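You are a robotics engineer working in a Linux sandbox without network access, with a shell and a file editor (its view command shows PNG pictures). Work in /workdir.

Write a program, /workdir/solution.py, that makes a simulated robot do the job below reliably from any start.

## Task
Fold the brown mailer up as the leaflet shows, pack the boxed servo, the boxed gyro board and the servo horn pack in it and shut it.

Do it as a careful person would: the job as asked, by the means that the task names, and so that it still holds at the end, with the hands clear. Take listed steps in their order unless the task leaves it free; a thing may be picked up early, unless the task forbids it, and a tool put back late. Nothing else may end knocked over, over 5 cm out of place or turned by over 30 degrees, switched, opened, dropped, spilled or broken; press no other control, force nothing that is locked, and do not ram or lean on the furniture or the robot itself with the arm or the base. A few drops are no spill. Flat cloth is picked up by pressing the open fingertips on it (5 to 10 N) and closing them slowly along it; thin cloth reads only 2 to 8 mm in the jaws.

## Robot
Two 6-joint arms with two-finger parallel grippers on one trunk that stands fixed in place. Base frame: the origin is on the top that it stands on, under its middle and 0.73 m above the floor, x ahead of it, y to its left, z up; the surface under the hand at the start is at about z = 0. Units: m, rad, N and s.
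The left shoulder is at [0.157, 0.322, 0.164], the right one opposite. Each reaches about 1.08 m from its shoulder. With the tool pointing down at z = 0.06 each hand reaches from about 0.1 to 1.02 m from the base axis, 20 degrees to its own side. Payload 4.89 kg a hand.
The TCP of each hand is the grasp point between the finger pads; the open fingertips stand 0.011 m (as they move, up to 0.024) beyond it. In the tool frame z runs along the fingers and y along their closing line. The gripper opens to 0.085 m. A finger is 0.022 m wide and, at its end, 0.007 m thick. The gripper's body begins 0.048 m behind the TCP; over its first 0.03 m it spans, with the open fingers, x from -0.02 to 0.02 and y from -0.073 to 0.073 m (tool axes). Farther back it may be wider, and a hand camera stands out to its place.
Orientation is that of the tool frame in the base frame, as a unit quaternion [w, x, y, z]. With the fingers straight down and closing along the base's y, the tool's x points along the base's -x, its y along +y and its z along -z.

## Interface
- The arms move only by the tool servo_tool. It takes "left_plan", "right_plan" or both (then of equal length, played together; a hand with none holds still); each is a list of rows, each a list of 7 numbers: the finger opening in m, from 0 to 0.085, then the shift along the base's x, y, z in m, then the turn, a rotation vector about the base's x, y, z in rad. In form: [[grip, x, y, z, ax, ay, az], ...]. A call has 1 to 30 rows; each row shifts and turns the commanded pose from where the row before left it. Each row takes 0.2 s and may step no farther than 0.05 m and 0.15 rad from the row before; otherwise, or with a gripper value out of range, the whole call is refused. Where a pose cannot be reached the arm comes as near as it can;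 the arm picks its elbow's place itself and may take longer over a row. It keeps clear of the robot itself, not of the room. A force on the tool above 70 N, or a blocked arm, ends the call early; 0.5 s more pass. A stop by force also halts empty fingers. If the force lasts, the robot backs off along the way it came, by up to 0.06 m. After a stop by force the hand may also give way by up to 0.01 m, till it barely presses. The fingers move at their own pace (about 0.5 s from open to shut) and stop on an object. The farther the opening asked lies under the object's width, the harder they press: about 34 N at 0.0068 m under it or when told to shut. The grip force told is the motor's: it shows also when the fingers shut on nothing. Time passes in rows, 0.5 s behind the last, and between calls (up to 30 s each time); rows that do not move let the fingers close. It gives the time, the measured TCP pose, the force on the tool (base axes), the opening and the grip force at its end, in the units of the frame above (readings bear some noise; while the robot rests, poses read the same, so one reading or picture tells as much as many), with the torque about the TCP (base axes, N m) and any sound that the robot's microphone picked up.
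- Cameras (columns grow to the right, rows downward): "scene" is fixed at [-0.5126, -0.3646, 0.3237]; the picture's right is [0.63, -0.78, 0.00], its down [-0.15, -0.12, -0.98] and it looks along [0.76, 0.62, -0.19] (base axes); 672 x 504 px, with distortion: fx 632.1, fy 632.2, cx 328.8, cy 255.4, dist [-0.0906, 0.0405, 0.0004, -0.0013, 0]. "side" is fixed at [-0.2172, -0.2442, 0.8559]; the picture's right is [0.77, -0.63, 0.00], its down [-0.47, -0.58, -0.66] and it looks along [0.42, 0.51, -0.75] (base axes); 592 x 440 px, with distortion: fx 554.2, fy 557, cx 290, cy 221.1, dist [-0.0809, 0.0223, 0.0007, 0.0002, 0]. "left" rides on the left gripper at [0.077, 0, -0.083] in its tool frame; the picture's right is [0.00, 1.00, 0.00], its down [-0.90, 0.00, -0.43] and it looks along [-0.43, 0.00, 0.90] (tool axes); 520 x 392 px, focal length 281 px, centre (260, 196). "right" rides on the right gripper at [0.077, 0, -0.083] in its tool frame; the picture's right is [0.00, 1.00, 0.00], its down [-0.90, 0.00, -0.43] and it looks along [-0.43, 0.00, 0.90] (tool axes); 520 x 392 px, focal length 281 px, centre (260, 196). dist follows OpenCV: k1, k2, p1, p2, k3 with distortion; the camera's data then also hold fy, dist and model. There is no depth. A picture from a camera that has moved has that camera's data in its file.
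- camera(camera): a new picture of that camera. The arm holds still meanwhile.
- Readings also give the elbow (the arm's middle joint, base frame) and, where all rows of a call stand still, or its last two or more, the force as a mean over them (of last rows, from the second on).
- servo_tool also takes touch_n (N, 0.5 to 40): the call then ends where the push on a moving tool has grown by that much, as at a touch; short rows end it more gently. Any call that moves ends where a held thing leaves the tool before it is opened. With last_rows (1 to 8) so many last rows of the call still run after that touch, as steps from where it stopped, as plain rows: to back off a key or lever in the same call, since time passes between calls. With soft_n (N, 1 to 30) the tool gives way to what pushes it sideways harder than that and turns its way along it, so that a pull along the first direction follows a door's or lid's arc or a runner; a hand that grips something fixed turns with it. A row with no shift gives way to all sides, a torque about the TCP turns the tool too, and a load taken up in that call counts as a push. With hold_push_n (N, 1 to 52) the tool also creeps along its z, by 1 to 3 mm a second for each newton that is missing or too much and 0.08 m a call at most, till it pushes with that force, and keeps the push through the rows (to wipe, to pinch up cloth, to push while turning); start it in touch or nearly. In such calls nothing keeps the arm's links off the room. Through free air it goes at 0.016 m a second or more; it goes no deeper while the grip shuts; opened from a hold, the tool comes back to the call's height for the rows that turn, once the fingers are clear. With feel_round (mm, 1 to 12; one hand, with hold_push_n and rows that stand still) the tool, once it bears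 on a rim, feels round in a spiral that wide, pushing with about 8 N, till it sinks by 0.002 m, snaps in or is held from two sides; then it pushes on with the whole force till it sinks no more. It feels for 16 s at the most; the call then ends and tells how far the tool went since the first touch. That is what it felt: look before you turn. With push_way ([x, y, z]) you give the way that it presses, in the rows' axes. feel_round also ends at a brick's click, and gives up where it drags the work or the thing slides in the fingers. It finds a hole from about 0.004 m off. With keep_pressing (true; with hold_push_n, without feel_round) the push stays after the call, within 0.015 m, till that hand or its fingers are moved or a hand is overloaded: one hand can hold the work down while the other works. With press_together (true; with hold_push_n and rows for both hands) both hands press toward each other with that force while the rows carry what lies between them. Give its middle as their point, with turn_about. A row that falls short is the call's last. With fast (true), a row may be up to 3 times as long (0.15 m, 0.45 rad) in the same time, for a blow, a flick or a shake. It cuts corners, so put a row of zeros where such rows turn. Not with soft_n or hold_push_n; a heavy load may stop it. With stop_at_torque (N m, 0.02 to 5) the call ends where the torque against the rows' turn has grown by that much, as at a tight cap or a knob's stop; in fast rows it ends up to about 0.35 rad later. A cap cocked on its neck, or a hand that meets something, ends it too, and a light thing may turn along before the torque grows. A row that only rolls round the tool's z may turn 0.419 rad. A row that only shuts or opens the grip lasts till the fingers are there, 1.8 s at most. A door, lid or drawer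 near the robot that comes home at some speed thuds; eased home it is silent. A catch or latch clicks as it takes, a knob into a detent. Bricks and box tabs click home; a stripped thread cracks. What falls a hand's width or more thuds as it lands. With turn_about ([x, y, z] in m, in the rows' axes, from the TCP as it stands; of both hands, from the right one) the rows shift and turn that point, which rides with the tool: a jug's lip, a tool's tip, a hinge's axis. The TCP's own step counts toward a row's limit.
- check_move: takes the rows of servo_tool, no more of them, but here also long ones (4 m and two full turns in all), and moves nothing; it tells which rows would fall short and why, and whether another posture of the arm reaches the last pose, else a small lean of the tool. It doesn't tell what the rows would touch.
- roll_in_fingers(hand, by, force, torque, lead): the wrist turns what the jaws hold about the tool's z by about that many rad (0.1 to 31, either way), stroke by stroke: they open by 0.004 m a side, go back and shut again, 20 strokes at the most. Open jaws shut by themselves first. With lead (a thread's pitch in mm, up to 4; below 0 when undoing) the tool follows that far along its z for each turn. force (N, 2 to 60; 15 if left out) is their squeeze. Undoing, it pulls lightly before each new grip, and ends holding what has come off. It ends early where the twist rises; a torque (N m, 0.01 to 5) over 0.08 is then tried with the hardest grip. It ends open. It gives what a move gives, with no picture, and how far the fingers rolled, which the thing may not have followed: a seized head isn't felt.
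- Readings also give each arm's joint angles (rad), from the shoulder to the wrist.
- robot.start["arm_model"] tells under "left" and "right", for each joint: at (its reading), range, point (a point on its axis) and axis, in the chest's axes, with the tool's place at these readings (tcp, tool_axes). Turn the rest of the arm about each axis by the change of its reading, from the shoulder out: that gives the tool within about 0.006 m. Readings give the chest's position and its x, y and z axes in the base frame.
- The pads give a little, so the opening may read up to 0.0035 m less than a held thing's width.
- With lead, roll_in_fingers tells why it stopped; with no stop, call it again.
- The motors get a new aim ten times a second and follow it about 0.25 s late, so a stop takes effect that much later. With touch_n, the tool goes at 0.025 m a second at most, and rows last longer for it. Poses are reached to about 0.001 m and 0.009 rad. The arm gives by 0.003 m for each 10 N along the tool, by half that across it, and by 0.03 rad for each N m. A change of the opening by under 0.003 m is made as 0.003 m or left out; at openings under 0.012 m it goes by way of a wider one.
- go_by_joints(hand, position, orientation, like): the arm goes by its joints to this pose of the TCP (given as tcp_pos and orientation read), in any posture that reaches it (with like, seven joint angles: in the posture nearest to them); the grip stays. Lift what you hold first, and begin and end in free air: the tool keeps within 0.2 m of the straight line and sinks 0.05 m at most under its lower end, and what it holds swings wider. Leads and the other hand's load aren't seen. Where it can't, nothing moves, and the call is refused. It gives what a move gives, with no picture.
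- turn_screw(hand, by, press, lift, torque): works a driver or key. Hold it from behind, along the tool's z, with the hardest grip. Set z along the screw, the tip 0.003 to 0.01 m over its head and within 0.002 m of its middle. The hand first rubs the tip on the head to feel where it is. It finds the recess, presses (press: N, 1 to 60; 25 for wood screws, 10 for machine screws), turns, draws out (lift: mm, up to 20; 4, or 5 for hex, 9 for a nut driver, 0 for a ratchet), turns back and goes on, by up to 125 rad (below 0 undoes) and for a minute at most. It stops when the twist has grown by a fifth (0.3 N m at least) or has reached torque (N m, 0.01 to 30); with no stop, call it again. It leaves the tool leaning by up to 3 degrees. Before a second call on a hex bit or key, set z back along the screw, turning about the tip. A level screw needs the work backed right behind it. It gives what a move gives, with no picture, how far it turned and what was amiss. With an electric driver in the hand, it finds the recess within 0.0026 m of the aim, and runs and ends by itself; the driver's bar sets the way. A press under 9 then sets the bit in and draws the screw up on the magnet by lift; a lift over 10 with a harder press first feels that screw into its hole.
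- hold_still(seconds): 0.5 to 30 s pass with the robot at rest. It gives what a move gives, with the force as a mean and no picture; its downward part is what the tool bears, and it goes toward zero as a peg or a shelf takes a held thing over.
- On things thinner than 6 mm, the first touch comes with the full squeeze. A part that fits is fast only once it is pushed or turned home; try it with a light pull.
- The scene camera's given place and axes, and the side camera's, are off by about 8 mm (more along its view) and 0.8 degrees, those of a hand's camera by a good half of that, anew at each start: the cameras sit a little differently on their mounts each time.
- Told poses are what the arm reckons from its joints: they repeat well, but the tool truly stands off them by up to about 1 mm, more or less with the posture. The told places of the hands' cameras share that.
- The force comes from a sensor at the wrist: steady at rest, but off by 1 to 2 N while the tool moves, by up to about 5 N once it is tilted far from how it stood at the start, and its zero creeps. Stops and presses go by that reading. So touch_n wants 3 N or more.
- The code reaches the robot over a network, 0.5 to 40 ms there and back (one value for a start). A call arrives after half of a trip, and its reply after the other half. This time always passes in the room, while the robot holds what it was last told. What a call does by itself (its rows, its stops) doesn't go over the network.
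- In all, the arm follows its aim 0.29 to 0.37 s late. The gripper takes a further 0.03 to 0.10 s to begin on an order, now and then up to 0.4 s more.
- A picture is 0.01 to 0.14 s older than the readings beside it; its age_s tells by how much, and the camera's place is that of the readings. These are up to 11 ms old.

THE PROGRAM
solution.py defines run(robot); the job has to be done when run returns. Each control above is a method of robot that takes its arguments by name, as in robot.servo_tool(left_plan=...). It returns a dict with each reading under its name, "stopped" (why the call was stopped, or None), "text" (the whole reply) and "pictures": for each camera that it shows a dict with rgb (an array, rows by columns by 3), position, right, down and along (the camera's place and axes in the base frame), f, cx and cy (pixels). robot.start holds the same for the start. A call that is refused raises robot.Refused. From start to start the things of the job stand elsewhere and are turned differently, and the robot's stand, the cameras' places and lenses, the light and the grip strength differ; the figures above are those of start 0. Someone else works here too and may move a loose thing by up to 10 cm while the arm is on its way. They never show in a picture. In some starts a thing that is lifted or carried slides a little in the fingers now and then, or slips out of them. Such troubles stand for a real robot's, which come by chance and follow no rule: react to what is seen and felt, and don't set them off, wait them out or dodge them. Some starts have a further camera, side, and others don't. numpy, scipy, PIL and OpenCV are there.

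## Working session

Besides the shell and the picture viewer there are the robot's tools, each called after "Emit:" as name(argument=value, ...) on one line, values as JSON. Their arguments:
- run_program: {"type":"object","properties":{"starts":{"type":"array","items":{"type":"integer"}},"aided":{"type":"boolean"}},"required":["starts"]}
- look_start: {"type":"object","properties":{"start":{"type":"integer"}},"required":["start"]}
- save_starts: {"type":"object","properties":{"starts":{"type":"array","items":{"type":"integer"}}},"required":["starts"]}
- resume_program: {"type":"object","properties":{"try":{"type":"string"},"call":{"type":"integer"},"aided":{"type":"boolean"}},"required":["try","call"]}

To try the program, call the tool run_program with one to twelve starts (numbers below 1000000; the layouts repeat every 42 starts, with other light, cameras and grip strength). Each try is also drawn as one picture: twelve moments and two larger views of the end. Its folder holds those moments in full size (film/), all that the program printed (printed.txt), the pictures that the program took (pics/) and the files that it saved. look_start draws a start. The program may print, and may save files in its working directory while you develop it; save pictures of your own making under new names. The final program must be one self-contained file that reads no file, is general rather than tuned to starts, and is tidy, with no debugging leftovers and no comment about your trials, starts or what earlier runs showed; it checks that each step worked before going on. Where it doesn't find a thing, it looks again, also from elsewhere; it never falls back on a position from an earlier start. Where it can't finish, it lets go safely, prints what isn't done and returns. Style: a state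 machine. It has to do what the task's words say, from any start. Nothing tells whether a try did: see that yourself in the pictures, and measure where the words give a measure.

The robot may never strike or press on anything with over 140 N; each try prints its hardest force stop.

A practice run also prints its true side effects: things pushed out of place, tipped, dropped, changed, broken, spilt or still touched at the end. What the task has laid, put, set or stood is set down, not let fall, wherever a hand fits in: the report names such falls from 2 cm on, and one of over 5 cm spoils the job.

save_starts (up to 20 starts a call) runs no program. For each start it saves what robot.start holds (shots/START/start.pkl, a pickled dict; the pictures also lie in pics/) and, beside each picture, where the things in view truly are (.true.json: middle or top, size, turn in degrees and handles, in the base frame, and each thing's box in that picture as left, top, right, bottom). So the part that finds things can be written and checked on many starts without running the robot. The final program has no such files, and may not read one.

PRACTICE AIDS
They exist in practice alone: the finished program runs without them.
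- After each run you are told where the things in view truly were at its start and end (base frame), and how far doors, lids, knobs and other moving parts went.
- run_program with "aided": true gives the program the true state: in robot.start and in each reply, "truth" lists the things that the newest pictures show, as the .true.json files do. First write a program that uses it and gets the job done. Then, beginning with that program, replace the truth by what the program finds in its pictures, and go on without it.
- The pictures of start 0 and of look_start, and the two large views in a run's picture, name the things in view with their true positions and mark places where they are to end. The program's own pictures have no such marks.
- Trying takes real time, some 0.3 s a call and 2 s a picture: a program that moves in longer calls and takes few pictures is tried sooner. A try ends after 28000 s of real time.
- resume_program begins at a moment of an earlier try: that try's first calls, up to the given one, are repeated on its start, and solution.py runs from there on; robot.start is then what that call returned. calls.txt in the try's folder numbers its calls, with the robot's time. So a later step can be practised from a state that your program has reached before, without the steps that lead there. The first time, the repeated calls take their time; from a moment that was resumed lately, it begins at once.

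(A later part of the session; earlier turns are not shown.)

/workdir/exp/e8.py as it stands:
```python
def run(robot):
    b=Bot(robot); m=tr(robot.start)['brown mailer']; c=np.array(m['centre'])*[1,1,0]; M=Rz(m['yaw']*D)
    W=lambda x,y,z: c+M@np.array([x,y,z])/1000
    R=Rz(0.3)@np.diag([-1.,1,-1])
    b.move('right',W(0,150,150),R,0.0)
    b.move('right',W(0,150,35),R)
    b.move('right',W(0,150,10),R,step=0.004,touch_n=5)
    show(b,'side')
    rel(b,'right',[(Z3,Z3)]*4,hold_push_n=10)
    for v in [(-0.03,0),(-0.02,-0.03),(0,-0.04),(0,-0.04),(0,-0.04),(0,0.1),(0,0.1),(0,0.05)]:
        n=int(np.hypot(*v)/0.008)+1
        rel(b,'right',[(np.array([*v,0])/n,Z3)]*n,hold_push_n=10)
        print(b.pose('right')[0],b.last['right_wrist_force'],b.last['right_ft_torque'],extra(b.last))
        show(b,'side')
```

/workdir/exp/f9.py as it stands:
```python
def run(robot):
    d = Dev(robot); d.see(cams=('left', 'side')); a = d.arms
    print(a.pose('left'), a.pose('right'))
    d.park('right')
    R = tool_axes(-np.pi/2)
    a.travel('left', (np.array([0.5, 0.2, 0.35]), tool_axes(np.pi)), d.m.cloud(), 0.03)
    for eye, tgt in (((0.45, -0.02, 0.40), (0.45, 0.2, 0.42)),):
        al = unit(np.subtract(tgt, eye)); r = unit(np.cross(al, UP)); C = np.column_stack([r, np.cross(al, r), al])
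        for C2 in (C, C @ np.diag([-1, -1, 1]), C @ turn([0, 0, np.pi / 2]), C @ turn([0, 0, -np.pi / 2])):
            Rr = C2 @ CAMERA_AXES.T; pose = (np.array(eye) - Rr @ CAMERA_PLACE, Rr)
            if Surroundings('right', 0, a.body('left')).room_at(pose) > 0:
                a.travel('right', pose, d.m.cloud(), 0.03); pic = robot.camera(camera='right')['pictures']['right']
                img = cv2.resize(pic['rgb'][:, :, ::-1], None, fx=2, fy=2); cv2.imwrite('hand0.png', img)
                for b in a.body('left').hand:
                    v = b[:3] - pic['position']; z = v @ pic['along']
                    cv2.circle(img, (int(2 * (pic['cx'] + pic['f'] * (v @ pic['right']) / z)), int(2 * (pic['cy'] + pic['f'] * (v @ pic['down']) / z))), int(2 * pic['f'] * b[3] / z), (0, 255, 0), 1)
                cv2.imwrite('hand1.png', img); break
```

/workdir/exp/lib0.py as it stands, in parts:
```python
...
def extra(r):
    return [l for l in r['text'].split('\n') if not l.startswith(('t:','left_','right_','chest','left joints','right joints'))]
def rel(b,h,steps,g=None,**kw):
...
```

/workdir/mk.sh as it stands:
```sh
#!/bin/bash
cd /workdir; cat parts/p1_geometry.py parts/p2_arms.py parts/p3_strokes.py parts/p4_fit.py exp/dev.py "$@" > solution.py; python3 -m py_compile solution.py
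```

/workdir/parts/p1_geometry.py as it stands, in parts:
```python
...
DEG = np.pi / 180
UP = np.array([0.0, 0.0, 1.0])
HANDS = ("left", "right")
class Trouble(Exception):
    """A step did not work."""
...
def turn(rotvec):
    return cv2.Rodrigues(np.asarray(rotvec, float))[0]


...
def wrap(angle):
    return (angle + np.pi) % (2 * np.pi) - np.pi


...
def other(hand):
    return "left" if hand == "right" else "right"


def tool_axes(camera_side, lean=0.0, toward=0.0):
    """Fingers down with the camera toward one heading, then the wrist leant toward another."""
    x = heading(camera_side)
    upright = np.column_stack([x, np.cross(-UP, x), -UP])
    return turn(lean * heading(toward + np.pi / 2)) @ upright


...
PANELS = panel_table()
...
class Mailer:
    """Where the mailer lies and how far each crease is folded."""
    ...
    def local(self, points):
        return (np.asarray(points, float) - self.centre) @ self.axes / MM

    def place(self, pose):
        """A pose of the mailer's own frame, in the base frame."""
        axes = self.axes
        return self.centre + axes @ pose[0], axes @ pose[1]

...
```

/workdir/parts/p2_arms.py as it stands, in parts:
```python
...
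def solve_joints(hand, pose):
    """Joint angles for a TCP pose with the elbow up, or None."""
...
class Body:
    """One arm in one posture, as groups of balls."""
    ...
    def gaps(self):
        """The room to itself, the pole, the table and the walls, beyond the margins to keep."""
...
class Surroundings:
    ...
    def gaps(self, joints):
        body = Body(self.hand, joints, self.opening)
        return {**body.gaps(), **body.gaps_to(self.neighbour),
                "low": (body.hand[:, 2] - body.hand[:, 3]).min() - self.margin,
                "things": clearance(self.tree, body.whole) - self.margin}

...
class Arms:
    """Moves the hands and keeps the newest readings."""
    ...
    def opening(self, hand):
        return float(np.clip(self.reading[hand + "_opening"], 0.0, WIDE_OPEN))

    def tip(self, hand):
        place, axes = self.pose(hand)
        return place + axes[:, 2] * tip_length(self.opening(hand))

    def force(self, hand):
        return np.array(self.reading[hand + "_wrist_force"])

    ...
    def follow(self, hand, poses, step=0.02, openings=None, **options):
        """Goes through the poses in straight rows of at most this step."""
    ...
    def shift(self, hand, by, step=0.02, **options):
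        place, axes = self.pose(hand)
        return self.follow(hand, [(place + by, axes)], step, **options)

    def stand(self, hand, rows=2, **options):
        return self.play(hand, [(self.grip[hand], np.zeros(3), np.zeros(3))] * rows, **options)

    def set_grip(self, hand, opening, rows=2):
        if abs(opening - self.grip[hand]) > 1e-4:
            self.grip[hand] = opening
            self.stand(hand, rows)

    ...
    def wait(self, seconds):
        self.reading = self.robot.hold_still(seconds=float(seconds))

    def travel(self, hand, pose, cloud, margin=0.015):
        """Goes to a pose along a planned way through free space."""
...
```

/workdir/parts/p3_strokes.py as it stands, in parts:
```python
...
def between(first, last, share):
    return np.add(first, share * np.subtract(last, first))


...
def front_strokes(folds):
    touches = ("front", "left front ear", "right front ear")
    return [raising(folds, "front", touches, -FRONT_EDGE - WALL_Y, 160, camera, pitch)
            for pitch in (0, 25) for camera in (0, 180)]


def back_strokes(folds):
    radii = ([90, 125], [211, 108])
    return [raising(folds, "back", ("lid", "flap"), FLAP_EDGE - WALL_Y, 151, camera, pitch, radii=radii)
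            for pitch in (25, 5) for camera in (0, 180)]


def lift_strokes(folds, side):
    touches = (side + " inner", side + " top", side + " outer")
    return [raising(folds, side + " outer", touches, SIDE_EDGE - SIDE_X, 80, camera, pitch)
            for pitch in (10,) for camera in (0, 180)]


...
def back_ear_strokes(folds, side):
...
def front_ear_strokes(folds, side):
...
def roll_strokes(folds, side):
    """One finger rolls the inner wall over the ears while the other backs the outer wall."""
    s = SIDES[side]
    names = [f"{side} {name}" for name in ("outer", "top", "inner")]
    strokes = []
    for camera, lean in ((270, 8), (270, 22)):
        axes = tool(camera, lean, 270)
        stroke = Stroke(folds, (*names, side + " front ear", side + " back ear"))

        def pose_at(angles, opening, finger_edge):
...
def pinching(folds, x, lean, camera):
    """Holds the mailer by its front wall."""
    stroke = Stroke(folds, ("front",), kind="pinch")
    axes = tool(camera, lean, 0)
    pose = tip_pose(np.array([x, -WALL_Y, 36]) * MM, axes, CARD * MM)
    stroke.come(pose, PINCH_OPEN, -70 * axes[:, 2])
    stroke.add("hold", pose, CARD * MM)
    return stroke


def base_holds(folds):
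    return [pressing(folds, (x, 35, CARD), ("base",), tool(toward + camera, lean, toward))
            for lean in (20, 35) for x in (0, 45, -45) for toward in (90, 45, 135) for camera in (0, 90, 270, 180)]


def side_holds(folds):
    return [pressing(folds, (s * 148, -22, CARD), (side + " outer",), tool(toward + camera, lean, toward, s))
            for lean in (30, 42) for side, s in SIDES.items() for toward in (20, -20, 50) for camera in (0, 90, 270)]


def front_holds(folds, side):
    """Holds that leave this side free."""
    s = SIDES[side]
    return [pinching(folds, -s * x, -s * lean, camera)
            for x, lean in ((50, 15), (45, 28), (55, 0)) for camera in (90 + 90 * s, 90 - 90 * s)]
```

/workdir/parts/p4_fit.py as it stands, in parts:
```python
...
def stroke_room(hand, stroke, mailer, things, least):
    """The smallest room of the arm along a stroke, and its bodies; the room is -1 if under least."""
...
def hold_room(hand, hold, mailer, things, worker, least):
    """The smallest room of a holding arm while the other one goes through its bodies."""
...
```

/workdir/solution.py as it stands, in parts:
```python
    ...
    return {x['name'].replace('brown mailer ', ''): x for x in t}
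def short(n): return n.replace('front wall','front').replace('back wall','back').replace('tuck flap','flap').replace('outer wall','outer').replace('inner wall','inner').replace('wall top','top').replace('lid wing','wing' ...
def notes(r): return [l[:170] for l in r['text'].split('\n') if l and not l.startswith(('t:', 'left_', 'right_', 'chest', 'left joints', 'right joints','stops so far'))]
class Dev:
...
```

```bash
cd /workdir; cat > exp/dev.py <<'E'


# ---- development helpers
np.set_printoptions(suppress=True, legacy='1.25')
def truth_of(res):
    t = res['truth']; t = t['things'] if isinstance(t, dict) else t
    return {x['name'].replace('brown mailer ', ''): x for x in t}
def short(n): return n.replace('front wall','front').replace('back wall','back').replace('tuck flap','flap').replace('outer wall','outer').replace('inner wall','inner').replace('wall top','top').replace('lid wing','wing')
def abbr(n): return ''.join(w[0] for w in n.split()).upper() if ' ' in n else n
def notes(r): return [l[:170] for l in r['text'].split('\n') if l and not l.startswith(('t:', 'left_', 'right_', 'chest', 'left joints', 'right joints','stops so far'))]
class Dev:
    def __init__(s, robot, folds={}):
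        s.robot = robot; s.arms = Arms(robot); s.m = Mailer((0, 0), 0, folds); s.items = {}; s.holder = None
        for h in HANDS: s.arms.grip[h] = 0.0 if s.arms.opening(h) < 0.012 else round(s.arms.opening(h), 3)
    def see(s, tag='', cams=('side',), update=True, only=None, save=None):
        t = {}
        for c in cams:
            r = s.robot.camera(camera=c); t.update(truth_of(r))
            if save: cv2.imwrite(f'{save}_{c}.png', r['pictures'][c]['rgb'][:, :, ::-1])
        f = {short(k): v['now'] for k, v in t.items() if 'now' in v and short(k) in PANELS}
        pose = None
        for k in ('front wall', 'back wall'):
            if k in t and 'brown mailer' not in t:
                a = np.array(t[k]['axis']); yaw = np.arctan2(a[1], a[0]) + (np.pi if k == 'front wall' else 0)
                pose = (np.array(t[k]['pivot']) + turn(yaw * UP)[:, 1] * (0.0565 if k == 'front wall' else -0.0565), yaw)
        if 'brown mailer' in t: pose = (t['brown mailer']['centre'], t['brown mailer']['yaw'] * DEG)
        for k, v in t.items():
            if k.startswith(('boxed', 'servo')): s.items[k] = v
        if update:
            if pose: s.m = Mailer(*pose, {**s.m.folds, **f})
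            else: s.m.folds.update(f)
        print('SEE', tag, None if pose is None else (np.round(pose[0], 3).tolist(), round(pose[1] / DEG, 1)), t.get('brown mailer', {}).get('tilt'),
              ' '.join(f'{abbr(k)}={v}' for k, v in sorted(f.items()) if abs(v) > 1.9 and (only is None or any(o in k for o in only))))
        return t
    def rep(s, h, tag=''):
        a = s.arms
        print(' ', tag, h[0], 'tip', np.round(s.m.local(a.tip(h)), 1), 'F', np.round(a.force(h) @ s.m.axes, 1), 'Fo', np.round(a.force(other(h)) @ s.m.axes, 1), 'w', a.reading[h + '_opening'], 't', a.reading['t'], notes(a.reading) or '')
    def things(s):
        P = [np.array([[9, 9, 9.]])]
        for v in s.items.values():
            g = np.array([[x, y, z] for x in (-.5, 0, .5) for y in (-.5, 0, .5) for z in (-.5, .5)]) * v['size']
            P.append(g @ turn(v['yaw'] * DEG * UP).T + v['centre'])
        return np.vstack(P)
    def cloud(s): return np.vstack([s.m.cloud(), s.things()])
    def choose(s, strokes, holds, hands=HANDS, least=0.0):
        T = cKDTree(s.things()); top = (-1,)
        for hand in hands:
            for i, st in enumerate(strokes):
                r, b = stroke_room(hand, st, s.m, T, max(least, top[0]))
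                if not b: continue
                for j, h in enumerate(holds or [None]):
                    rr = min(r, 0.02, hold_room(other(hand), h, s.m, T, b, max(least, top[0])) if h else 1)
                    if rr > top[0] + 0.001 and rr >= least: top = (rr, hand, st, h, i, j)
                    if top[0] >= min(r, 0.02) - 0.001: break
        if top[0] < 0: raise Trouble('no fit')
        print('fit', round(top[0] * 1000), top[1], top[4:]); return top[1:4]
    def part(s, h, st, name, step=0.02, shift=0, sl=slice(None), **kw):
        keys = st.parts[name][sl]; poses = [s.m.place(p) for p, _, _ in keys]
        ok = s.arms.follow(h, [(p + shift, R) for p, R in poses], step, [o for _, o, _ in keys], **kw)
        if not ok: s.rep(h, 'STOP in ' + name)
        return ok
    def come(s, h, st):
        pose, w, _ = st.parts['come'][0]; a = s.arms
        a.set_grip(h, w, 3); a.travel(h, s.m.place(pose), s.cloud(), 0.02); s.part(h, st, 'come', 0.02)
    def aside(s, h, st=None):
        side = 1 if h == 'left' else -1
        s.arms.travel(h, (np.array([0.42, side * 0.45, 0.36]), tool_axes(np.pi)), s.cloud(), 0.02)
    def hold(s, h, st, force=30):
        a = s.arms; s.aside(other(h)); s.come(h, st); s.holder = (h, st)
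        if st.notes['kind'] == 'pinch': a.set_grip(h, 0.0, 3)
        else:
            a.shift(h, -0.02 * UP, 0.004, touch_n=5)
            a.stand(h, 6, hold_push_n=force, keep_pressing=True, push_way=[0, 0, -1])
        s.rep(h, 'hold')
    def release(s):
        h, st = s.holder; s.arms.set_grip(h, st.parts['come'][0][1], 3); s.part(h, st, 'come', 0.03, sl=slice(None, None, -1)); s.holder = None
    def raising(s, h, st, force, wait=6, marks=(), only=None):
        a = s.arms; n = s.m.axes @ st.notes['inward']
        s.come(h, st); a.shift(h, -0.02 * UP, 0.002, touch_n=4)
        a.stand(h, 16, hold_push_n=force, push_way=list(map(float, n))); s.rep(h, 'pushed')
        felt = a.pose(h)[0] - s.m.place(st.parts['felt'][0][0])[0]; print('  felt', np.round(felt @ s.m.axes * 1000, 1))
        s.part(h, st, 'walk', 0.02, felt); s.rep(h, 'walked'); s.see('walked', (h,), False, only)
        s.folding(h, st, marks, only, wait)
    def folding(s, h, st, marks=(), only=None, wait=6, step=0.008):
        for i, j in zip((0, *marks), (*marks, None)):
            s.part(h, st, 'fold', step, sl=slice(i, j)); s.rep(h, f'fold {j}'); s.see('', (h, 'side'), False, only)
        if 'back' in st.parts:
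            s.arms.wait(wait); s.part(h, st, 'back', 0.02); s.part(h, st, 'leave', 0.025); s.see('left', (h, 'side'))
    def carry(s, centre, yaw):
        a = s.arms; T = cKDTree(np.array([[9, 9, 9.]])); top = (-9,)
        for way in (wrap(yaw * DEG - s.m.yaw), wrap(yaw * DEG - s.m.yaw) - 2 * np.pi * np.sign(wrap(yaw * DEG - s.m.yaw))):
            path = [Mailer(between(s.m.centre[:2], centre, u), s.m.yaw + u * way, s.m.folds) for u in np.linspace(0, 1, 16)]
            for h in HANDS:
                for cam in (0, 180):
                    st = pinching(s.m.folds, 0, 0, cam); qs = [solve_joints(h, k.place(st.parts['hold'][0][0])) for k in path]
                    if any(q is None for q in qs) or np.abs(np.diff(qs, axis=0)).max() > 1: continue
                    r = min(min(Body(h, q, 0.003).gaps().values()) for q in qs) - abs(way) * 0.01
                    if r > top[0]: top = (r, h, st, path)
        r, h, st, path = top; print('carry', h, round(r, 3))
        s.hold(h, st); a.follow(h, [k.place(st.parts['hold'][0][0]) for k in path], 0.012); s.m = path[-1]; s.release(); s.see('carried', (h, 'side'))
E
cat > exp/g1.py <<'E'
def run(robot):
    d = Dev(robot); d.see(cams=('left', 'right', 'side', 'scene')); a = d.arms
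    h, st, hold = d.choose(front_strokes(d.m.folds), base_holds(d.m.folds))
    d.hold(other(h), hold); d.raising(h, st, 10, marks=(4,)); d.release()
    d.carry((0.2, -0.05), 220)
    h, st, hold = d.choose(back_strokes(d.m.folds), side_holds(d.m.folds))
    d.hold(other(h), hold, 35); d.raising(h, st, 9, marks=(4, 16, 24)); d.release()
    d.carry((0.28, -0.05), 260)
E
./mk.sh exp/g1.py
```

```text
(no output)
```

Emit:
run_program(starts=[23], aided=true)

```text
start 23: the program ran to its end; ended at 185 s after 84 calls; force stops 0; side effects: none; picture: runs/025_start23/film.png
truly, at the start (base frame, m): brown mailer middle [0.271, -0.088, 0.002], turned 123.0 degrees; boxed servo middle [0.241, -0.355, 0.01], turned -131.0 degrees; brown mailer inside top [0.267, -0.09, 0.003], turned 123.0 degrees; boxed gyro board middle [0.056, 0.094, 0.009], turned 40.0 degrees; servo horn pack middle [0.261, 0.208, 0.009], turned -30.0 degrees; brown mailer front wall middle [0.344, -0.04, 0.002], turned to 0.0 degrees (shut 90.0, open 0.0); brown mailer left front ear middle [0.406, -0.137, 0.002], turned to -0.0 degrees (shut 90.0, open 0.0); brown mailer right front ear middle [0.28, 0.055, 0.002], turned to -0.0 degrees (shut 90.0, open 0.0); brown mailer left inner wall middle [0.377, -0.251, 0.002], turned to 0.0 degrees (shut 90.0, open 0.0); brown mailer left wall top middle [0.358, -0.222, 0.002], turned to 0.0 degrees (shut 90.0, open 0.0)
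truly, at the end (base frame, m): brown mailer middle [0.279, -0.049, 0.002], turned -100.0 degrees; boxed servo middle [0.294, -0.377, 0.01], turned -149.0 degrees; brown mailer inside top [0.283, -0.05, 0.003], turned -100.0 degrees; boxed gyro board middle [0.056, 0.094, 0.009], turned 40.0 degrees; servo horn pack middle [0.259, 0.209, 0.009], turned -34.0 degrees; brown mailer front wall middle [0.222, -0.039, 0.033], turned to 86.9 degrees (shut 90.0, open 0.0); brown mailer lid middle [0.358, -0.063, 0.117], turned to 1.7 degrees (shut 90.0, open 0.0); brown mailer right front ear middle [0.195, -0.15, 0.031], turned to -15.0 degrees (shut 90.0, open 0.0); brown mailer left front ear middle [0.236, 0.074, 0.031], turned to -15.0 degrees (shut 90.0, open 0.0); brown mailer back wall middle [0.341, -0.06, 0.032], turned to 77.8 degrees (shut 90.0, open 0.0); brown mailer tuck flap middle [0.372, -0.066, 0.199], turned to 1.1 degrees (shut 90.0, open 0.0); brown mailer right lid wing middle [0.339, -0.167, 0.118], turned to 0.2 degrees (shut 90.0, open 0.0); brown mailer left lid wing middle [0.376, 0.04, 0.117], turned to 0.1 degrees (shut 90.0, open 0.0); brown mailer right outer wall middle [0.257, -0.172, 0.002], turned to 0.2 degrees (shut 90.0, open 0.0); brown mailer left outer wall middle [0.301, 0.074, 0.002], turned to 0.0 degrees (shut 90.0, open 0.0); brown mailer right back ear middle [0.322, -0.174, 0.031], turned to -4.5 degrees (shut 90.0, open 0.0)
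truly, parts that move: brown mailer front wall turns from 90 (shut) to 0 (open) degrees: 0 at the start, 0 to 148.1 on the way, 86.9 at the end; brown mailer left front ear turns from 90 (shut) to 0 (open) degrees: -0 at the start, -32.3 to -0 on the way, -15 at the end; brown mailer right front ear turns from 90 (shut) to 0 (open) degrees: -0 at the start, -32.3 to -0 on the way, -15 at the end; brown mailer left inner wall turns from 90 (shut) to 0 (open) degrees: 0 at the start, -0.2 to 0 on the way, -0 at the end; brown mailer left wall top turns from 90 (shut) to 0 (open) degrees: 0 at the start, -0.2 to 1.9 on the way, 0.7 at the end; brown mailer back wall turns from 90 (shut) to 0 (open) degrees: -0 at the start, -0.1 to 143.7 on the way, 77.8 at the end; brown mailer left outer wall turns from 90 (shut) to 0 (open) degrees: -0 at the start, -0.2 to 0.8 on the way, 0 at the end; brown mailer right outer wall turns from 90 (shut) to 0 (open) degrees: -0 at the start, -0 to 0.5 on the way, 0.2 at the end
 28.6] Fo [-0.6 -0.1  0. ] w 0.0 t 24.0 
  pushed l tip [  -1.1 -131.9    0.2] F [ -1.8 -10.    0.3] Fo [-1.5  6.1 28.9] w 0.0504 t 40.7 
  felt [-0.3 -0.6  0.1]
  walked l tip [  -0.6 -115.5    9. ] F [ -1.5 -10.    0.7] Fo [-1.8  8.3 29.8] w 0.0504 t 47.1 
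SEE walked ([0.27, -0.09, 0.002], 122.0) 0 front=26.1
  fold 4 l tip [   0.6 -101.2   24. ] F [-1.6 -5.3  0.9] Fo [-1.6  8.2 29.5] w 0.0501 t 48.7 
SEE  ([0.27, -0.09, 0.002], 122.0) 0 front=46.8
  fold None l tip [  0.4 -12.8  23.8] F [  3.3 -15.4   8. ] Fo [-2.3 11.5 30.2] w 0.052 t 54.0 
SEE  ([0.262, -0.099, 0.002], 117.0) 0 front=146.8 LFE=-26.7 RFE=-26.7
  STOP in back l tip [ -0.1 -27.2  24. ] F [-0.5  0.9  2.2] Fo [-2.2 11.2 30.3] w 0.0508 t 61.9 ['stopped in row 4 (left hand): the held thing left the tool; the commanded pose is now the measured one']
SEE left ([0.262, -0.099, 0.002], 117.0) 0 front=86.9 LFE=-15.1 RFE=-15.1
carry right 0.051
  hold r tip [  0.  -56.6  36. ] F [0.  0.4 0. ] Fo [-0.4 -0.3 -0.4] w 0.0029 t 80.6 
SEE carried ([0.199, -0.049, 0.002], -140.0) 0 front=86.9 LFE=-15.1 RFE=-15.1
fit 20 right (0, 3)
  hold l tip [-148.1  -21.7    7.1] F [ 6.6 -6.6 33.8] Fo [-0.3 -0.  -0.2] w 0.0 t 110.2 
  pushed r tip [  1.4 297.6  -0.1] F [3.9 8.5 0.5] Fo [ 4.8 -5.9 33.3] w 0.0504 t 123.7 
  felt [ 0.7 -0.  -0.2]
  walked r tip [ -0.7 284.5   8.4] F [ 2.4  7.1 -0.4] Fo [ 4.1 -6.8 33.7] w 0.0497 t 130.2 
SEE walked ([0.198, -0.046, 0.002], -141.0) 0 back=3.4 front=86.8 LFE=-15.1 lid=4.6
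  fold 4 r tip [  0.2 260.8  82.7] F [ 0.1  2.1 -2.1] Fo [ 4.3 -5.9 33.2] w 0.0501 t 133.3 
SEE  ([0.197, -0.046, 0.002], -141.0) 0 back=15.8 flap=4.4 front=86.8 LFE=-15.1 lid=13.5
  fold 16 r tip [  0.   82.3 207.1] F [ 0.4  1.5 -0.5] Fo [ 4.1 -5.7 32.8] w 0.0501 t 141.9 
SEE  ([0.197, -0.046, 0.002], -141.0) 0 back=76.8 flap=4.1 front=86.8 LFE=-15.1 lid=11.0
  fold 24 r tip [-0.2  3.4 85.2] F [-0.4  1.2  0.4] Fo [ 3.8 -5.6 33.1] w 0.0501 t 147.3 
SEE  ([0.197, -0.046, 0.002], -141.0) 0 back=122.8 front=86.8 LFE=-15.1 lid=5.6
  fold None r tip [ -1.2 -30.7  54.7] F [-0.1  7.5  3.8] Fo [ 5.7 -5.6 33. ] w 0.0504 t 150.1 
SEE  ([0.192, -0.042, 0.002], -144.0) 0 back=141.5 front=86.8 LBE=-8.8 LFE=-15.1 lid=14.7
SEE left ([0.192, -0.042, 0.002], -144.0) 0 back=83.1 front=86.7 LBE=-4.5 LFE=-15.1 lid=2.5 RFE=-15.1
carry left 0.06
  hold l tip [ -0.  -56.4  36.7] F [0.5 0.5 0.4] Fo [ 0.2 -0.2  0. ] w 0.0029 t 178.1 
SEE carried ([0.279, -0.049, 0.002], -100.0) 0 back=77.8 front=86.9 LFE=-15.0 RBE=-4.5 RFE=-15.0
```

```bash
cd /workdir; cat > exp/g2.py <<'E'
def run(robot):
    d = Dev(robot); d.see(cams=('left', 'right', 'side', 'scene')); a = d.arms; side = 'left'; h = 'left'
    d.m.folds['front'] = 90; f = d.m.folds
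    _, st, hold = d.choose(back_ear_strokes(f, side), front_holds(f, side), [h])
    d.hold(other(h), hold); d.come(h, st); d.rep(h, 'near'); d.folding(h, st, (6,), ('back', 'front'))
    f = d.m.folds; _, st, _ = d.choose([front_ear_strokes(f, side)[k] for k in (0, 2, 3)], [hold], [h])
    d.come(h, st); d.rep(h, 'near'); d.folding(h, st, (6,), ('back', 'front'))
    f = d.m.folds; _, st, _ = d.choose(lift_strokes(f, side), [hold], [h])
    d.raising(h, st, 7, 3, (4,))
    d.see('lifted', ('left', 'right', 'scene', 'side'))
E
./mk.sh exp/g2.py
```

```text
(no output)
```

Emit:
resume_program(try="runs/025_start23", call=84, aided=true)

```text
start 23: the program crashed; ended at 257 s after 38 calls; force stops 0; side effects: pk mailer front is still touched; picture: runs/026_start23/film.png
truly, at the start (base frame, m): brown mailer middle [0.271, -0.088, 0.002], turned 123.0 degrees; boxed servo middle [0.241, -0.355, 0.01], turned -131.0 degrees; brown mailer inside top [0.267, -0.09, 0.003], turned 123.0 degrees; boxed gyro board middle [0.056, 0.094, 0.009], turned 40.0 degrees; servo horn pack middle [0.261, 0.208, 0.009], turned -30.0 degrees; brown mailer front wall middle [0.344, -0.04, 0.002], turned to 0.0 degrees (shut 90.0, open 0.0); brown mailer left front ear middle [0.406, -0.137, 0.002], turned to -0.0 degrees (shut 90.0, open 0.0); brown mailer right front ear middle [0.28, 0.055, 0.002], turned to -0.0 degrees (shut 90.0, open 0.0); brown mailer left inner wall middle [0.377, -0.251, 0.002], turned to 0.0 degrees (shut 90.0, open 0.0); brown mailer left wall top middle [0.358, -0.222, 0.002], turned to 0.0 degrees (shut 90.0, open 0.0)
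truly, at the end (base frame, m): brown mailer middle [0.279, -0.049, 0.002], turned -100.0 degrees; boxed servo middle [0.294, -0.377, 0.01], turned -149.0 degrees; brown mailer inside top [0.283, -0.05, 0.003], turned -100.0 degrees; boxed gyro board middle [0.056, 0.094, 0.009], turned 40.0 degrees; servo horn pack middle [0.259, 0.209, 0.009], turned -34.0 degrees; brown mailer front wall middle [0.224, -0.039, 0.033], turned to 90.0 degrees (shut 90.0, open 0.0); brown mailer right front ear middle [0.198, -0.151, 0.032], turned to -15.0 degrees (shut 90.0, open 0.0); brown mailer left front ear middle [0.263, 0.044, 0.032], turned to 93.1 degrees (shut 90.0, open 0.0); brown mailer left back ear middle [0.335, 0.033, 0.037], turned to 89.6 degrees (shut 90.0, open 0.0); brown mailer right outer wall middle [0.258, -0.172, 0.002], turned to 0.1 degrees (shut 90.0, open 0.0); brown mailer left lid wing middle [0.383, 0.04, 0.116], turned to 0.1 degrees (shut 90.0, open 0.0); brown mailer left outer wall middle [0.301, 0.074, 0.002], turned to 0.1 degrees (shut 90.0, open 0.0); brown mailer left wall top middle [0.307, 0.108, 0.002], turned to 0.7 degrees (shut 90.0, open 0.0); brown mailer left inner wall middle [0.312, 0.142, 0.002], turned to -0.0 degrees (shut 90.0, open 0.0); brown mailer right wall top middle [0.252, -0.207, 0.002], turned to 0.0 degrees (shut 90.0, open 0.0); brown mailer back wall middle [0.343, -0.06, 0.032], turned to 74.3 degrees (shut 90.0, open 0.0)
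truly, parts that move: brown mailer front wall turns from 90 (shut) to 0 (open) degrees: 0 at the start, 0 to 148.1 on the way, 90 at the end; brown mailer left front ear turns from 90 (shut) to 0 (open) degrees: -0 at the start, -32.3 to 157.9 on the way, 93.1 at the end; brown mailer right front ear turns from 90 (shut) to 0 (open) degrees: -0 at the start, -32.3 to -0 on the way, -15 at the end; brown mailer left inner wall turns from 90 (shut) to 0 (open) degrees: 0 at the start, -0.2 to 0 on the way, -0 at the end; brown mailer left wall top turns from 90 (shut) to 0 (open) degrees: 0 at the start, -0.2 to 1.9 on the way, 0.7 at the end; brown mailer back wall turns from 90 (shut) to 0 (open) degrees: -0 at the start, -0.1 to 143.7 on the way, 74.3 at the end; brown mailer left outer wall turns from 90 (shut) to 0 (open) degrees: -0 at the start, -0.2 to 0.8 on the way, 0.1 at the end; brown mailer right outer wall turns from 90 (shut) to 0 (open) degrees: -0 at the start, -0 to 0.5 on the way, 0.1 at the end
SEE  ([0.279, -0.049, 0.002], -100.0) 0 back=77.8 front=86.9 LFE=-15.0 RBE=-4.5 RFE=-15.0
fit 20 left (0, 0)
  hold r tip [ 49.8 -55.5  36.3] F [ 0.7 -0.2 -0.7] Fo [ 0.4 -0.  -0.1] w 0.0029 t 207.7 
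  near l tip [-123.9   83.6   16.2] F [ 0.1 -2.2  0.6] Fo [ 0.5 -0.5 -0.6] w 0.0 t 215.9 
  fold 6 l tip [-120.7   52.8   21.2] F [-1.3 -0.5 -0.3] Fo [ 1.9 -1.3 -0.7] w 0.0 t 218.0 
SEE  ([0.279, -0.049, 0.002], -100.0) 1 back=82.7 front=90.8 LBE=32.9 LFE=-15.0 RFE=-15.0
  fold None l tip [-58.   34.2  18.1] F [-1.2 -1.5  0. ] Fo [ 1.   0.3 -0.5] w 0.0 t 222.6 
SEE  ([0.28, -0.05, 0.002], -100.0) 0 back=75.9 front=90.0 LBE=154.1 LFE=-15.0 RFE=-15.0
SEE left ([0.279, -0.049, 0.002], -100.0) 0 back=74.3 front=90.0 LBE=89.7 LFE=-15.0 RFE=-15.0
fit 20 left (0, 0)
  near l tip [-114.7  -86.9   19.6] F [-0.3 -1.4 -0.4] Fo [ 0.6 -0.5 -0.2] w 0.0 t 238.9 
  fold 6 l tip [-130.   -54.4   16.2] F [-0.3 -2.3 -0.2] Fo [ 0.7  0.5 -0.4] w 0.0 t 241.4 
SEE  ([0.28, -0.05, 0.002], -100.0) 0 back=74.3 front=89.9 LBE=89.7 LFE=18.5 RBE=-4.5 RFE=-15.0
  fold None l tip [-63.2 -31.1  17. ] F [-0.1  0.7 -0.1] Fo [ 0.9 -1.1 -0.6] w 0.0 t 246.0 
SEE  ([0.279, -0.049, 0.002], -100.0) 0 back=74.3 front=90.1 LBE=89.6 LFE=157.9 RBE=-4.5 RFE=-15.0
SEE left ([0.279, -0.049, 0.002], -100.0) 0 back=74.3 front=90.1 LBE=89.6 LFE=93.1 RFE=-15.0
Traceback (most recent call last):
  File "solution.py", line 908, in run
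    f = d.m.folds; _, st, _ = d.choose(lift_strokes(f, side), [hold], [h])
                              ~~~~~~~~^^^^^^^^^^^^^^^^^^^^^^^^^^^^^^^^^^^^
  File "solution.py", line 855, in choose
    if top[0] < 0: raise Trouble('no fit')
                   ^^^^^^^^^^^^^^^^^^^^^^^
<run_path>.Trouble: no fit
```

```bash
cd /workdir; cat > exp/g2.py <<'E'
def run(robot):
    d = Dev(robot); d.see(cams=('left', 'right', 'side', 'scene')); a = d.arms; side = 'left'; h = 'left'
    d.m.folds['front'] = 90; a.shift('right', [0, -0.04, 0], 0.01); d.see(cams=('side', 'left'))
    f = d.m.folds; hold = front_holds(f, side)[0]; _, st, _ = d.choose(lift_strokes(f, side), [hold], [h], -0.005)
    d.raising(h, st, 7, 3, (4,))
    d.see('lifted', ('left', 'right', 'scene', 'side'))
    f = d.m.folds; _, st, _ = d.choose(roll_strokes(f, side), [hold], [h], -0.005)
    d.come(h, st); d.rep(h, 'near'); d.folding(h, st, (3, 6, 10))
    for i, j in ((0, 3), (3, 6), (6, 9)):
        d.part(h, st, 'shut', 0.004, sl=slice(i, j)); d.rep(h, f'shut {j}'); d.see('', (h, 'side', 'scene'), False)
    a.set_grip(h, 0.0, 4); d.rep(h, 'squeezed'); d.see('', (h, 'side', 'scene'), False, save='sq')
E
./mk.sh exp/g2.py; tail -5 runs/026_start23/calls.txt
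```

```text
118 252.6 s hold_still
119 255.1 s servo_tool
120 256.5 s servo_tool
121 256.6 s camera
122 256.6 s camera
```

Emit:
resume_program(try="runs/026_start23", call=122, aided=true)

```text
start 23: the program ran to its end; ended at 318 s after 59 calls; force stops 0; side effects: pk mailer front is still touched; pk mailer left side is still touched; pk mailer left inner is still touched; picture: runs/027_start23/film.png
truly, at the start (base frame, m): brown mailer middle [0.271, -0.088, 0.002], turned 123.0 degrees; boxed servo middle [0.241, -0.355, 0.01], turned -131.0 degrees; brown mailer inside top [0.267, -0.09, 0.003], turned 123.0 degrees; boxed gyro board middle [0.056, 0.094, 0.009], turned 40.0 degrees; servo horn pack middle [0.261, 0.208, 0.009], turned -30.0 degrees; brown mailer front wall middle [0.344, -0.04, 0.002], turned to 0.0 degrees (shut 90.0, open 0.0); brown mailer left front ear middle [0.406, -0.137, 0.002], turned to -0.0 degrees (shut 90.0, open 0.0); brown mailer right front ear middle [0.28, 0.055, 0.002], turned to -0.0 degrees (shut 90.0, open 0.0); brown mailer left inner wall middle [0.377, -0.251, 0.002], turned to 0.0 degrees (shut 90.0, open 0.0); brown mailer left wall top middle [0.358, -0.222, 0.002], turned to 0.0 degrees (shut 90.0, open 0.0)
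truly, at the end (base frame, m): brown mailer middle [0.279, -0.089, 0.002], turned -100.0 degrees; boxed servo middle [0.294, -0.377, 0.01], turned -149.0 degrees; brown mailer inside top [0.283, -0.09, 0.003], turned -100.0 degrees; boxed gyro board middle [0.056, 0.094, 0.009], turned 40.0 degrees; servo horn pack middle [0.259, 0.209, 0.009], turned -34.0 degrees; brown mailer left inner wall middle [0.295, -0.004, 0.037], turned to 123.7 degrees (shut 90.0, open 0.0); brown mailer left outer wall middle [0.296, 0.002, 0.033], turned to 90.5 degrees (shut 90.0, open 0.0); brown mailer left wall top middle [0.295, -0.001, 0.067], turned to 55.3 degrees (shut 90.0, open 0.0); brown mailer left front ear middle [0.264, 0.005, 0.032], turned to 89.9 degrees (shut 90.0, open 0.0); brown mailer left back ear middle [0.333, -0.008, 0.037], turned to 90.0 degrees (shut 90.0, open 0.0); brown mailer front wall middle [0.224, -0.079, 0.033], turned to 90.2 degrees (shut 90.0, open 0.0); brown mailer right front ear middle [0.197, -0.19, 0.032], turned to -14.9 degrees (shut 90.0, open 0.0); brown mailer right outer wall middle [0.257, -0.212, 0.002], turned to 0.1 degrees (shut 90.0, open 0.0); brown mailer left lid wing middle [0.379, 0.0, 0.117], turned to 0.1 degrees (shut 90.0, open 0.0); brown mailer back wall middle [0.342, -0.1, 0.032], turned to 76.7 degrees (shut 90.0, open 0.0); brown mailer right wall top middle [0.251, -0.246, 0.002], turned to 0.0 degrees (shut 90.0, open 0.0)
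truly, parts that move: brown mailer front wall turns from 90 (shut) to 0 (open) degrees: 0 at the start, 0 to 90.8 on the way, 90.2 at the end; brown mailer left front ear turns from 90 (shut) to 0 (open) degrees: -0 at the start, -15 to 157.9 on the way, 89.9 at the end; brown mailer right front ear turns from 90 (shut) to 0 (open) degrees: -0 at the start, -15 to -0 on the way, -14.9 at the end; brown mailer left inner wall turns from 90 (shut) to 0 (open) degrees: 0 at the start, 0 to 123.7 on the way, 123.7 at the end; brown mailer left wall top turns from 90 (shut) to 0 (open) degrees: 0 at the start, 0 to 64.5 on the way, 55.3 at the end; brown mailer lid turns from 90 (shut) to 0 (open) degrees: 1.7 at the start, 1.5 to 1.7 on the way, 1.5 at the end; brown mailer back wall turns from 90 (shut) to 0 (open) degrees: 77.8 at the start, 74.1 to 82.7 on the way, 76.7 at the end; brown mailer tuck flap turns from 90 (shut) to 0 (open) degrees: 1.1 at the start, 1.1 to 1.1 on the way, 1.1 at the end
lked ([0.279, -0.09, 0.002], -100.0) 0 back=74.2 front=90.3 LBE=89.6 LFE=93.0 LI=9.0 LO=4.3 LT=9.3 RBE=-4.5 RFE=-14.9
  fold 4 l tip [-206.    -0.9   47. ] F [-1.9 -1.3 -0.6] Fo [ 2.  -0.5  0.1] w 0.0504 t 280.2 
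SEE  ([0.279, -0.089, 0.002], -100.0) 0 back=74.2 front=90.1 LBE=89.6 LFE=93.0 LI=11.4 LO=20.5 LT=12.3 RBE=-4.5 RFE=-14.9
  fold None l tip [-124.6   -0.   109.6] F [-1.3 -0.2 -0.6] Fo [ 1.3 -0.2  0.1] w 0.0504 t 284.9 
SEE  ([0.279, -0.089, 0.002], -100.0) 0 back=74.2 front=90.0 LBE=89.6 LFE=93.0 LI=6.3 LO=74.8 LT=7.1 RFE=-14.9
SEE left ([0.279, -0.089, 0.002], -100.0) 0 back=74.2 front=90.1 LFE=93.0 LO=38.8 RBE=-4.5 RFE=-14.9
SEE lifted ([0.279, -0.089, 0.002], -100.0) 0 back=74.1 front=90.0 LFE=93.0 LO=38.8 RBE=-4.5 RFE=-14.9
fit 19 left (0, 0)
  near l tip [-239.5   -4.2   68.2] F [-0.2  0.5  0.2] Fo [ 0.5 -0.  -0.1] w 0.0504 t 299.3 
  fold 3 l tip [-174.6   -4.5  104.1] F [-1.   0.9 -0.6] Fo [ 1.6 -0.7  0.9] w 0.0504 t 302.1 
SEE  ([0.279, -0.089, 0.002], -100.0) 0 back=74.1 front=90.1 LBE=89.6 LFE=93.0 LI=3.5 LO=68.0 LT=4.0 RFE=-14.9
  fold 6 l tip [-118.6   -3.2  112.7] F [-1.6  0.  -0.3] Fo [ 1.8 -0.2  0. ] w 0.0501 t 304.7 
SEE  ([0.279, -0.089, 0.002], -100.0) 0 back=74.1 front=90.1 LBE=90.6 LFE=93.0 LI=6.4 LO=90.5 LT=7.4 RFE=-14.9
  fold 10 l tip [-90.1  -4.3  97.2] F [-1.9  1.   1.7] Fo [ 1.6 -0.6 -0.3] w 0.0504 t 307.1 
SEE  ([0.279, -0.089, 0.002], -100.0) 0 front=90.2 LBE=92.9 LFE=93.0 LI=13.4 LO=90.5 LT=35.1 RFE=-14.9
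  fold None l tip [-76.2  -3.9  68.6] F [-1.6  0.8  2.7] Fo [ 1.1 -0.  -0.3] w 0.0504 t 308.8 
SEE  ([0.279, -0.089, 0.002], -100.0) 0 back=74.5 front=90.1 LBE=99.5 LFE=93.0 LI=26.7 LO=90.5 LT=64.5 RFE=-14.9
  shut 3 l tip [-74.6  -3.9  39.4] F [-0.5  0.   6.8] Fo [ 2.5 -0.5 -0.6] w 0.0428 t 311.4 
SEE  ([0.279, -0.089, 0.002], -100.0) 0 back=74.5 front=90.2 LBE=94.2 LFE=97.1 LI=88.8 LO=90.6 LT=48.0 RFE=-14.9
  shut 6 l tip [-80.6  -3.7  32.6] F [ 2.2 -0.9 21.7] Fo [ 5.8 -1.1 -0.2] w 0.0279 t 313.8 
SEE  ([0.279, -0.09, 0.002], -100.0) 0 back=75.0 front=90.2 LBE=89.3 LFE=93.1 LI=109.0 LO=89.3 LT=41.7 RFE=-14.9
  shut 9 l tip [-86.6  -3.3  26.9] F [ 9.8 -1.4 29.8] Fo [ 0.1 -0.5 -0.5] w 0.0168 t 315.9 
SEE  ([0.279, -0.089, 0.002], -100.0) 0 back=75.9 front=90.2 LBE=89.5 LFE=90.9 LI=118.2 LO=89.9 LT=50.4 RFE=-14.9
  squeezed l tip [-90.   -3.2  25.5] F [ 0.5 -3.  28.3] Fo [-0.3  0.9 -0.4] w 0.0092 t 317.5 
SEE  ([0.279, -0.089, 0.002], -100.0) 0 back=76.7 front=90.2 LBE=90.0 LFE=89.9 LI=123.7 LO=90.5 LT=55.3 RFE=-14.9
```

```bash
cd /workdir; python3 - <<'E'
import cv2,numpy as np
a=cv2.imread('runs/027_start23/sq_left.png'); b=cv2.imread('runs/027_start23/sq_scene.png'); c=cv2.imread('runs/027_start23/sq_side.png')
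print(a.shape,b.shape,c.shape)
cv2.imwrite('v/a.png',np.hstack([cv2.resize(a,None,fx=1.6,fy=1.6),cv2.resize(b,(836,627))]))
E
tail -22 runs/027_start23/calls.txt
```

```text
(392, 520, 3) (504, 672, 3) (440, 592, 3)
160 307.1 s servo_tool
161 307.1 s camera
162 307.1 s camera
163 308.8 s servo_tool
164 308.9 s camera
165 308.9 s camera
166 311.4 s servo_tool
167 311.4 s camera
168 311.4 s camera
169 311.5 s camera
170 313.8 s servo_tool
171 313.9 s camera
172 313.9 s camera
173 313.9 s camera
174 315.9 s servo_tool
175 316.0 s camera
176 316.0 s camera
177 316.1 s camera
178 317.5 s servo_tool
179 317.6 s camera
180 317.6 s camera
181 317.7 s camera
```

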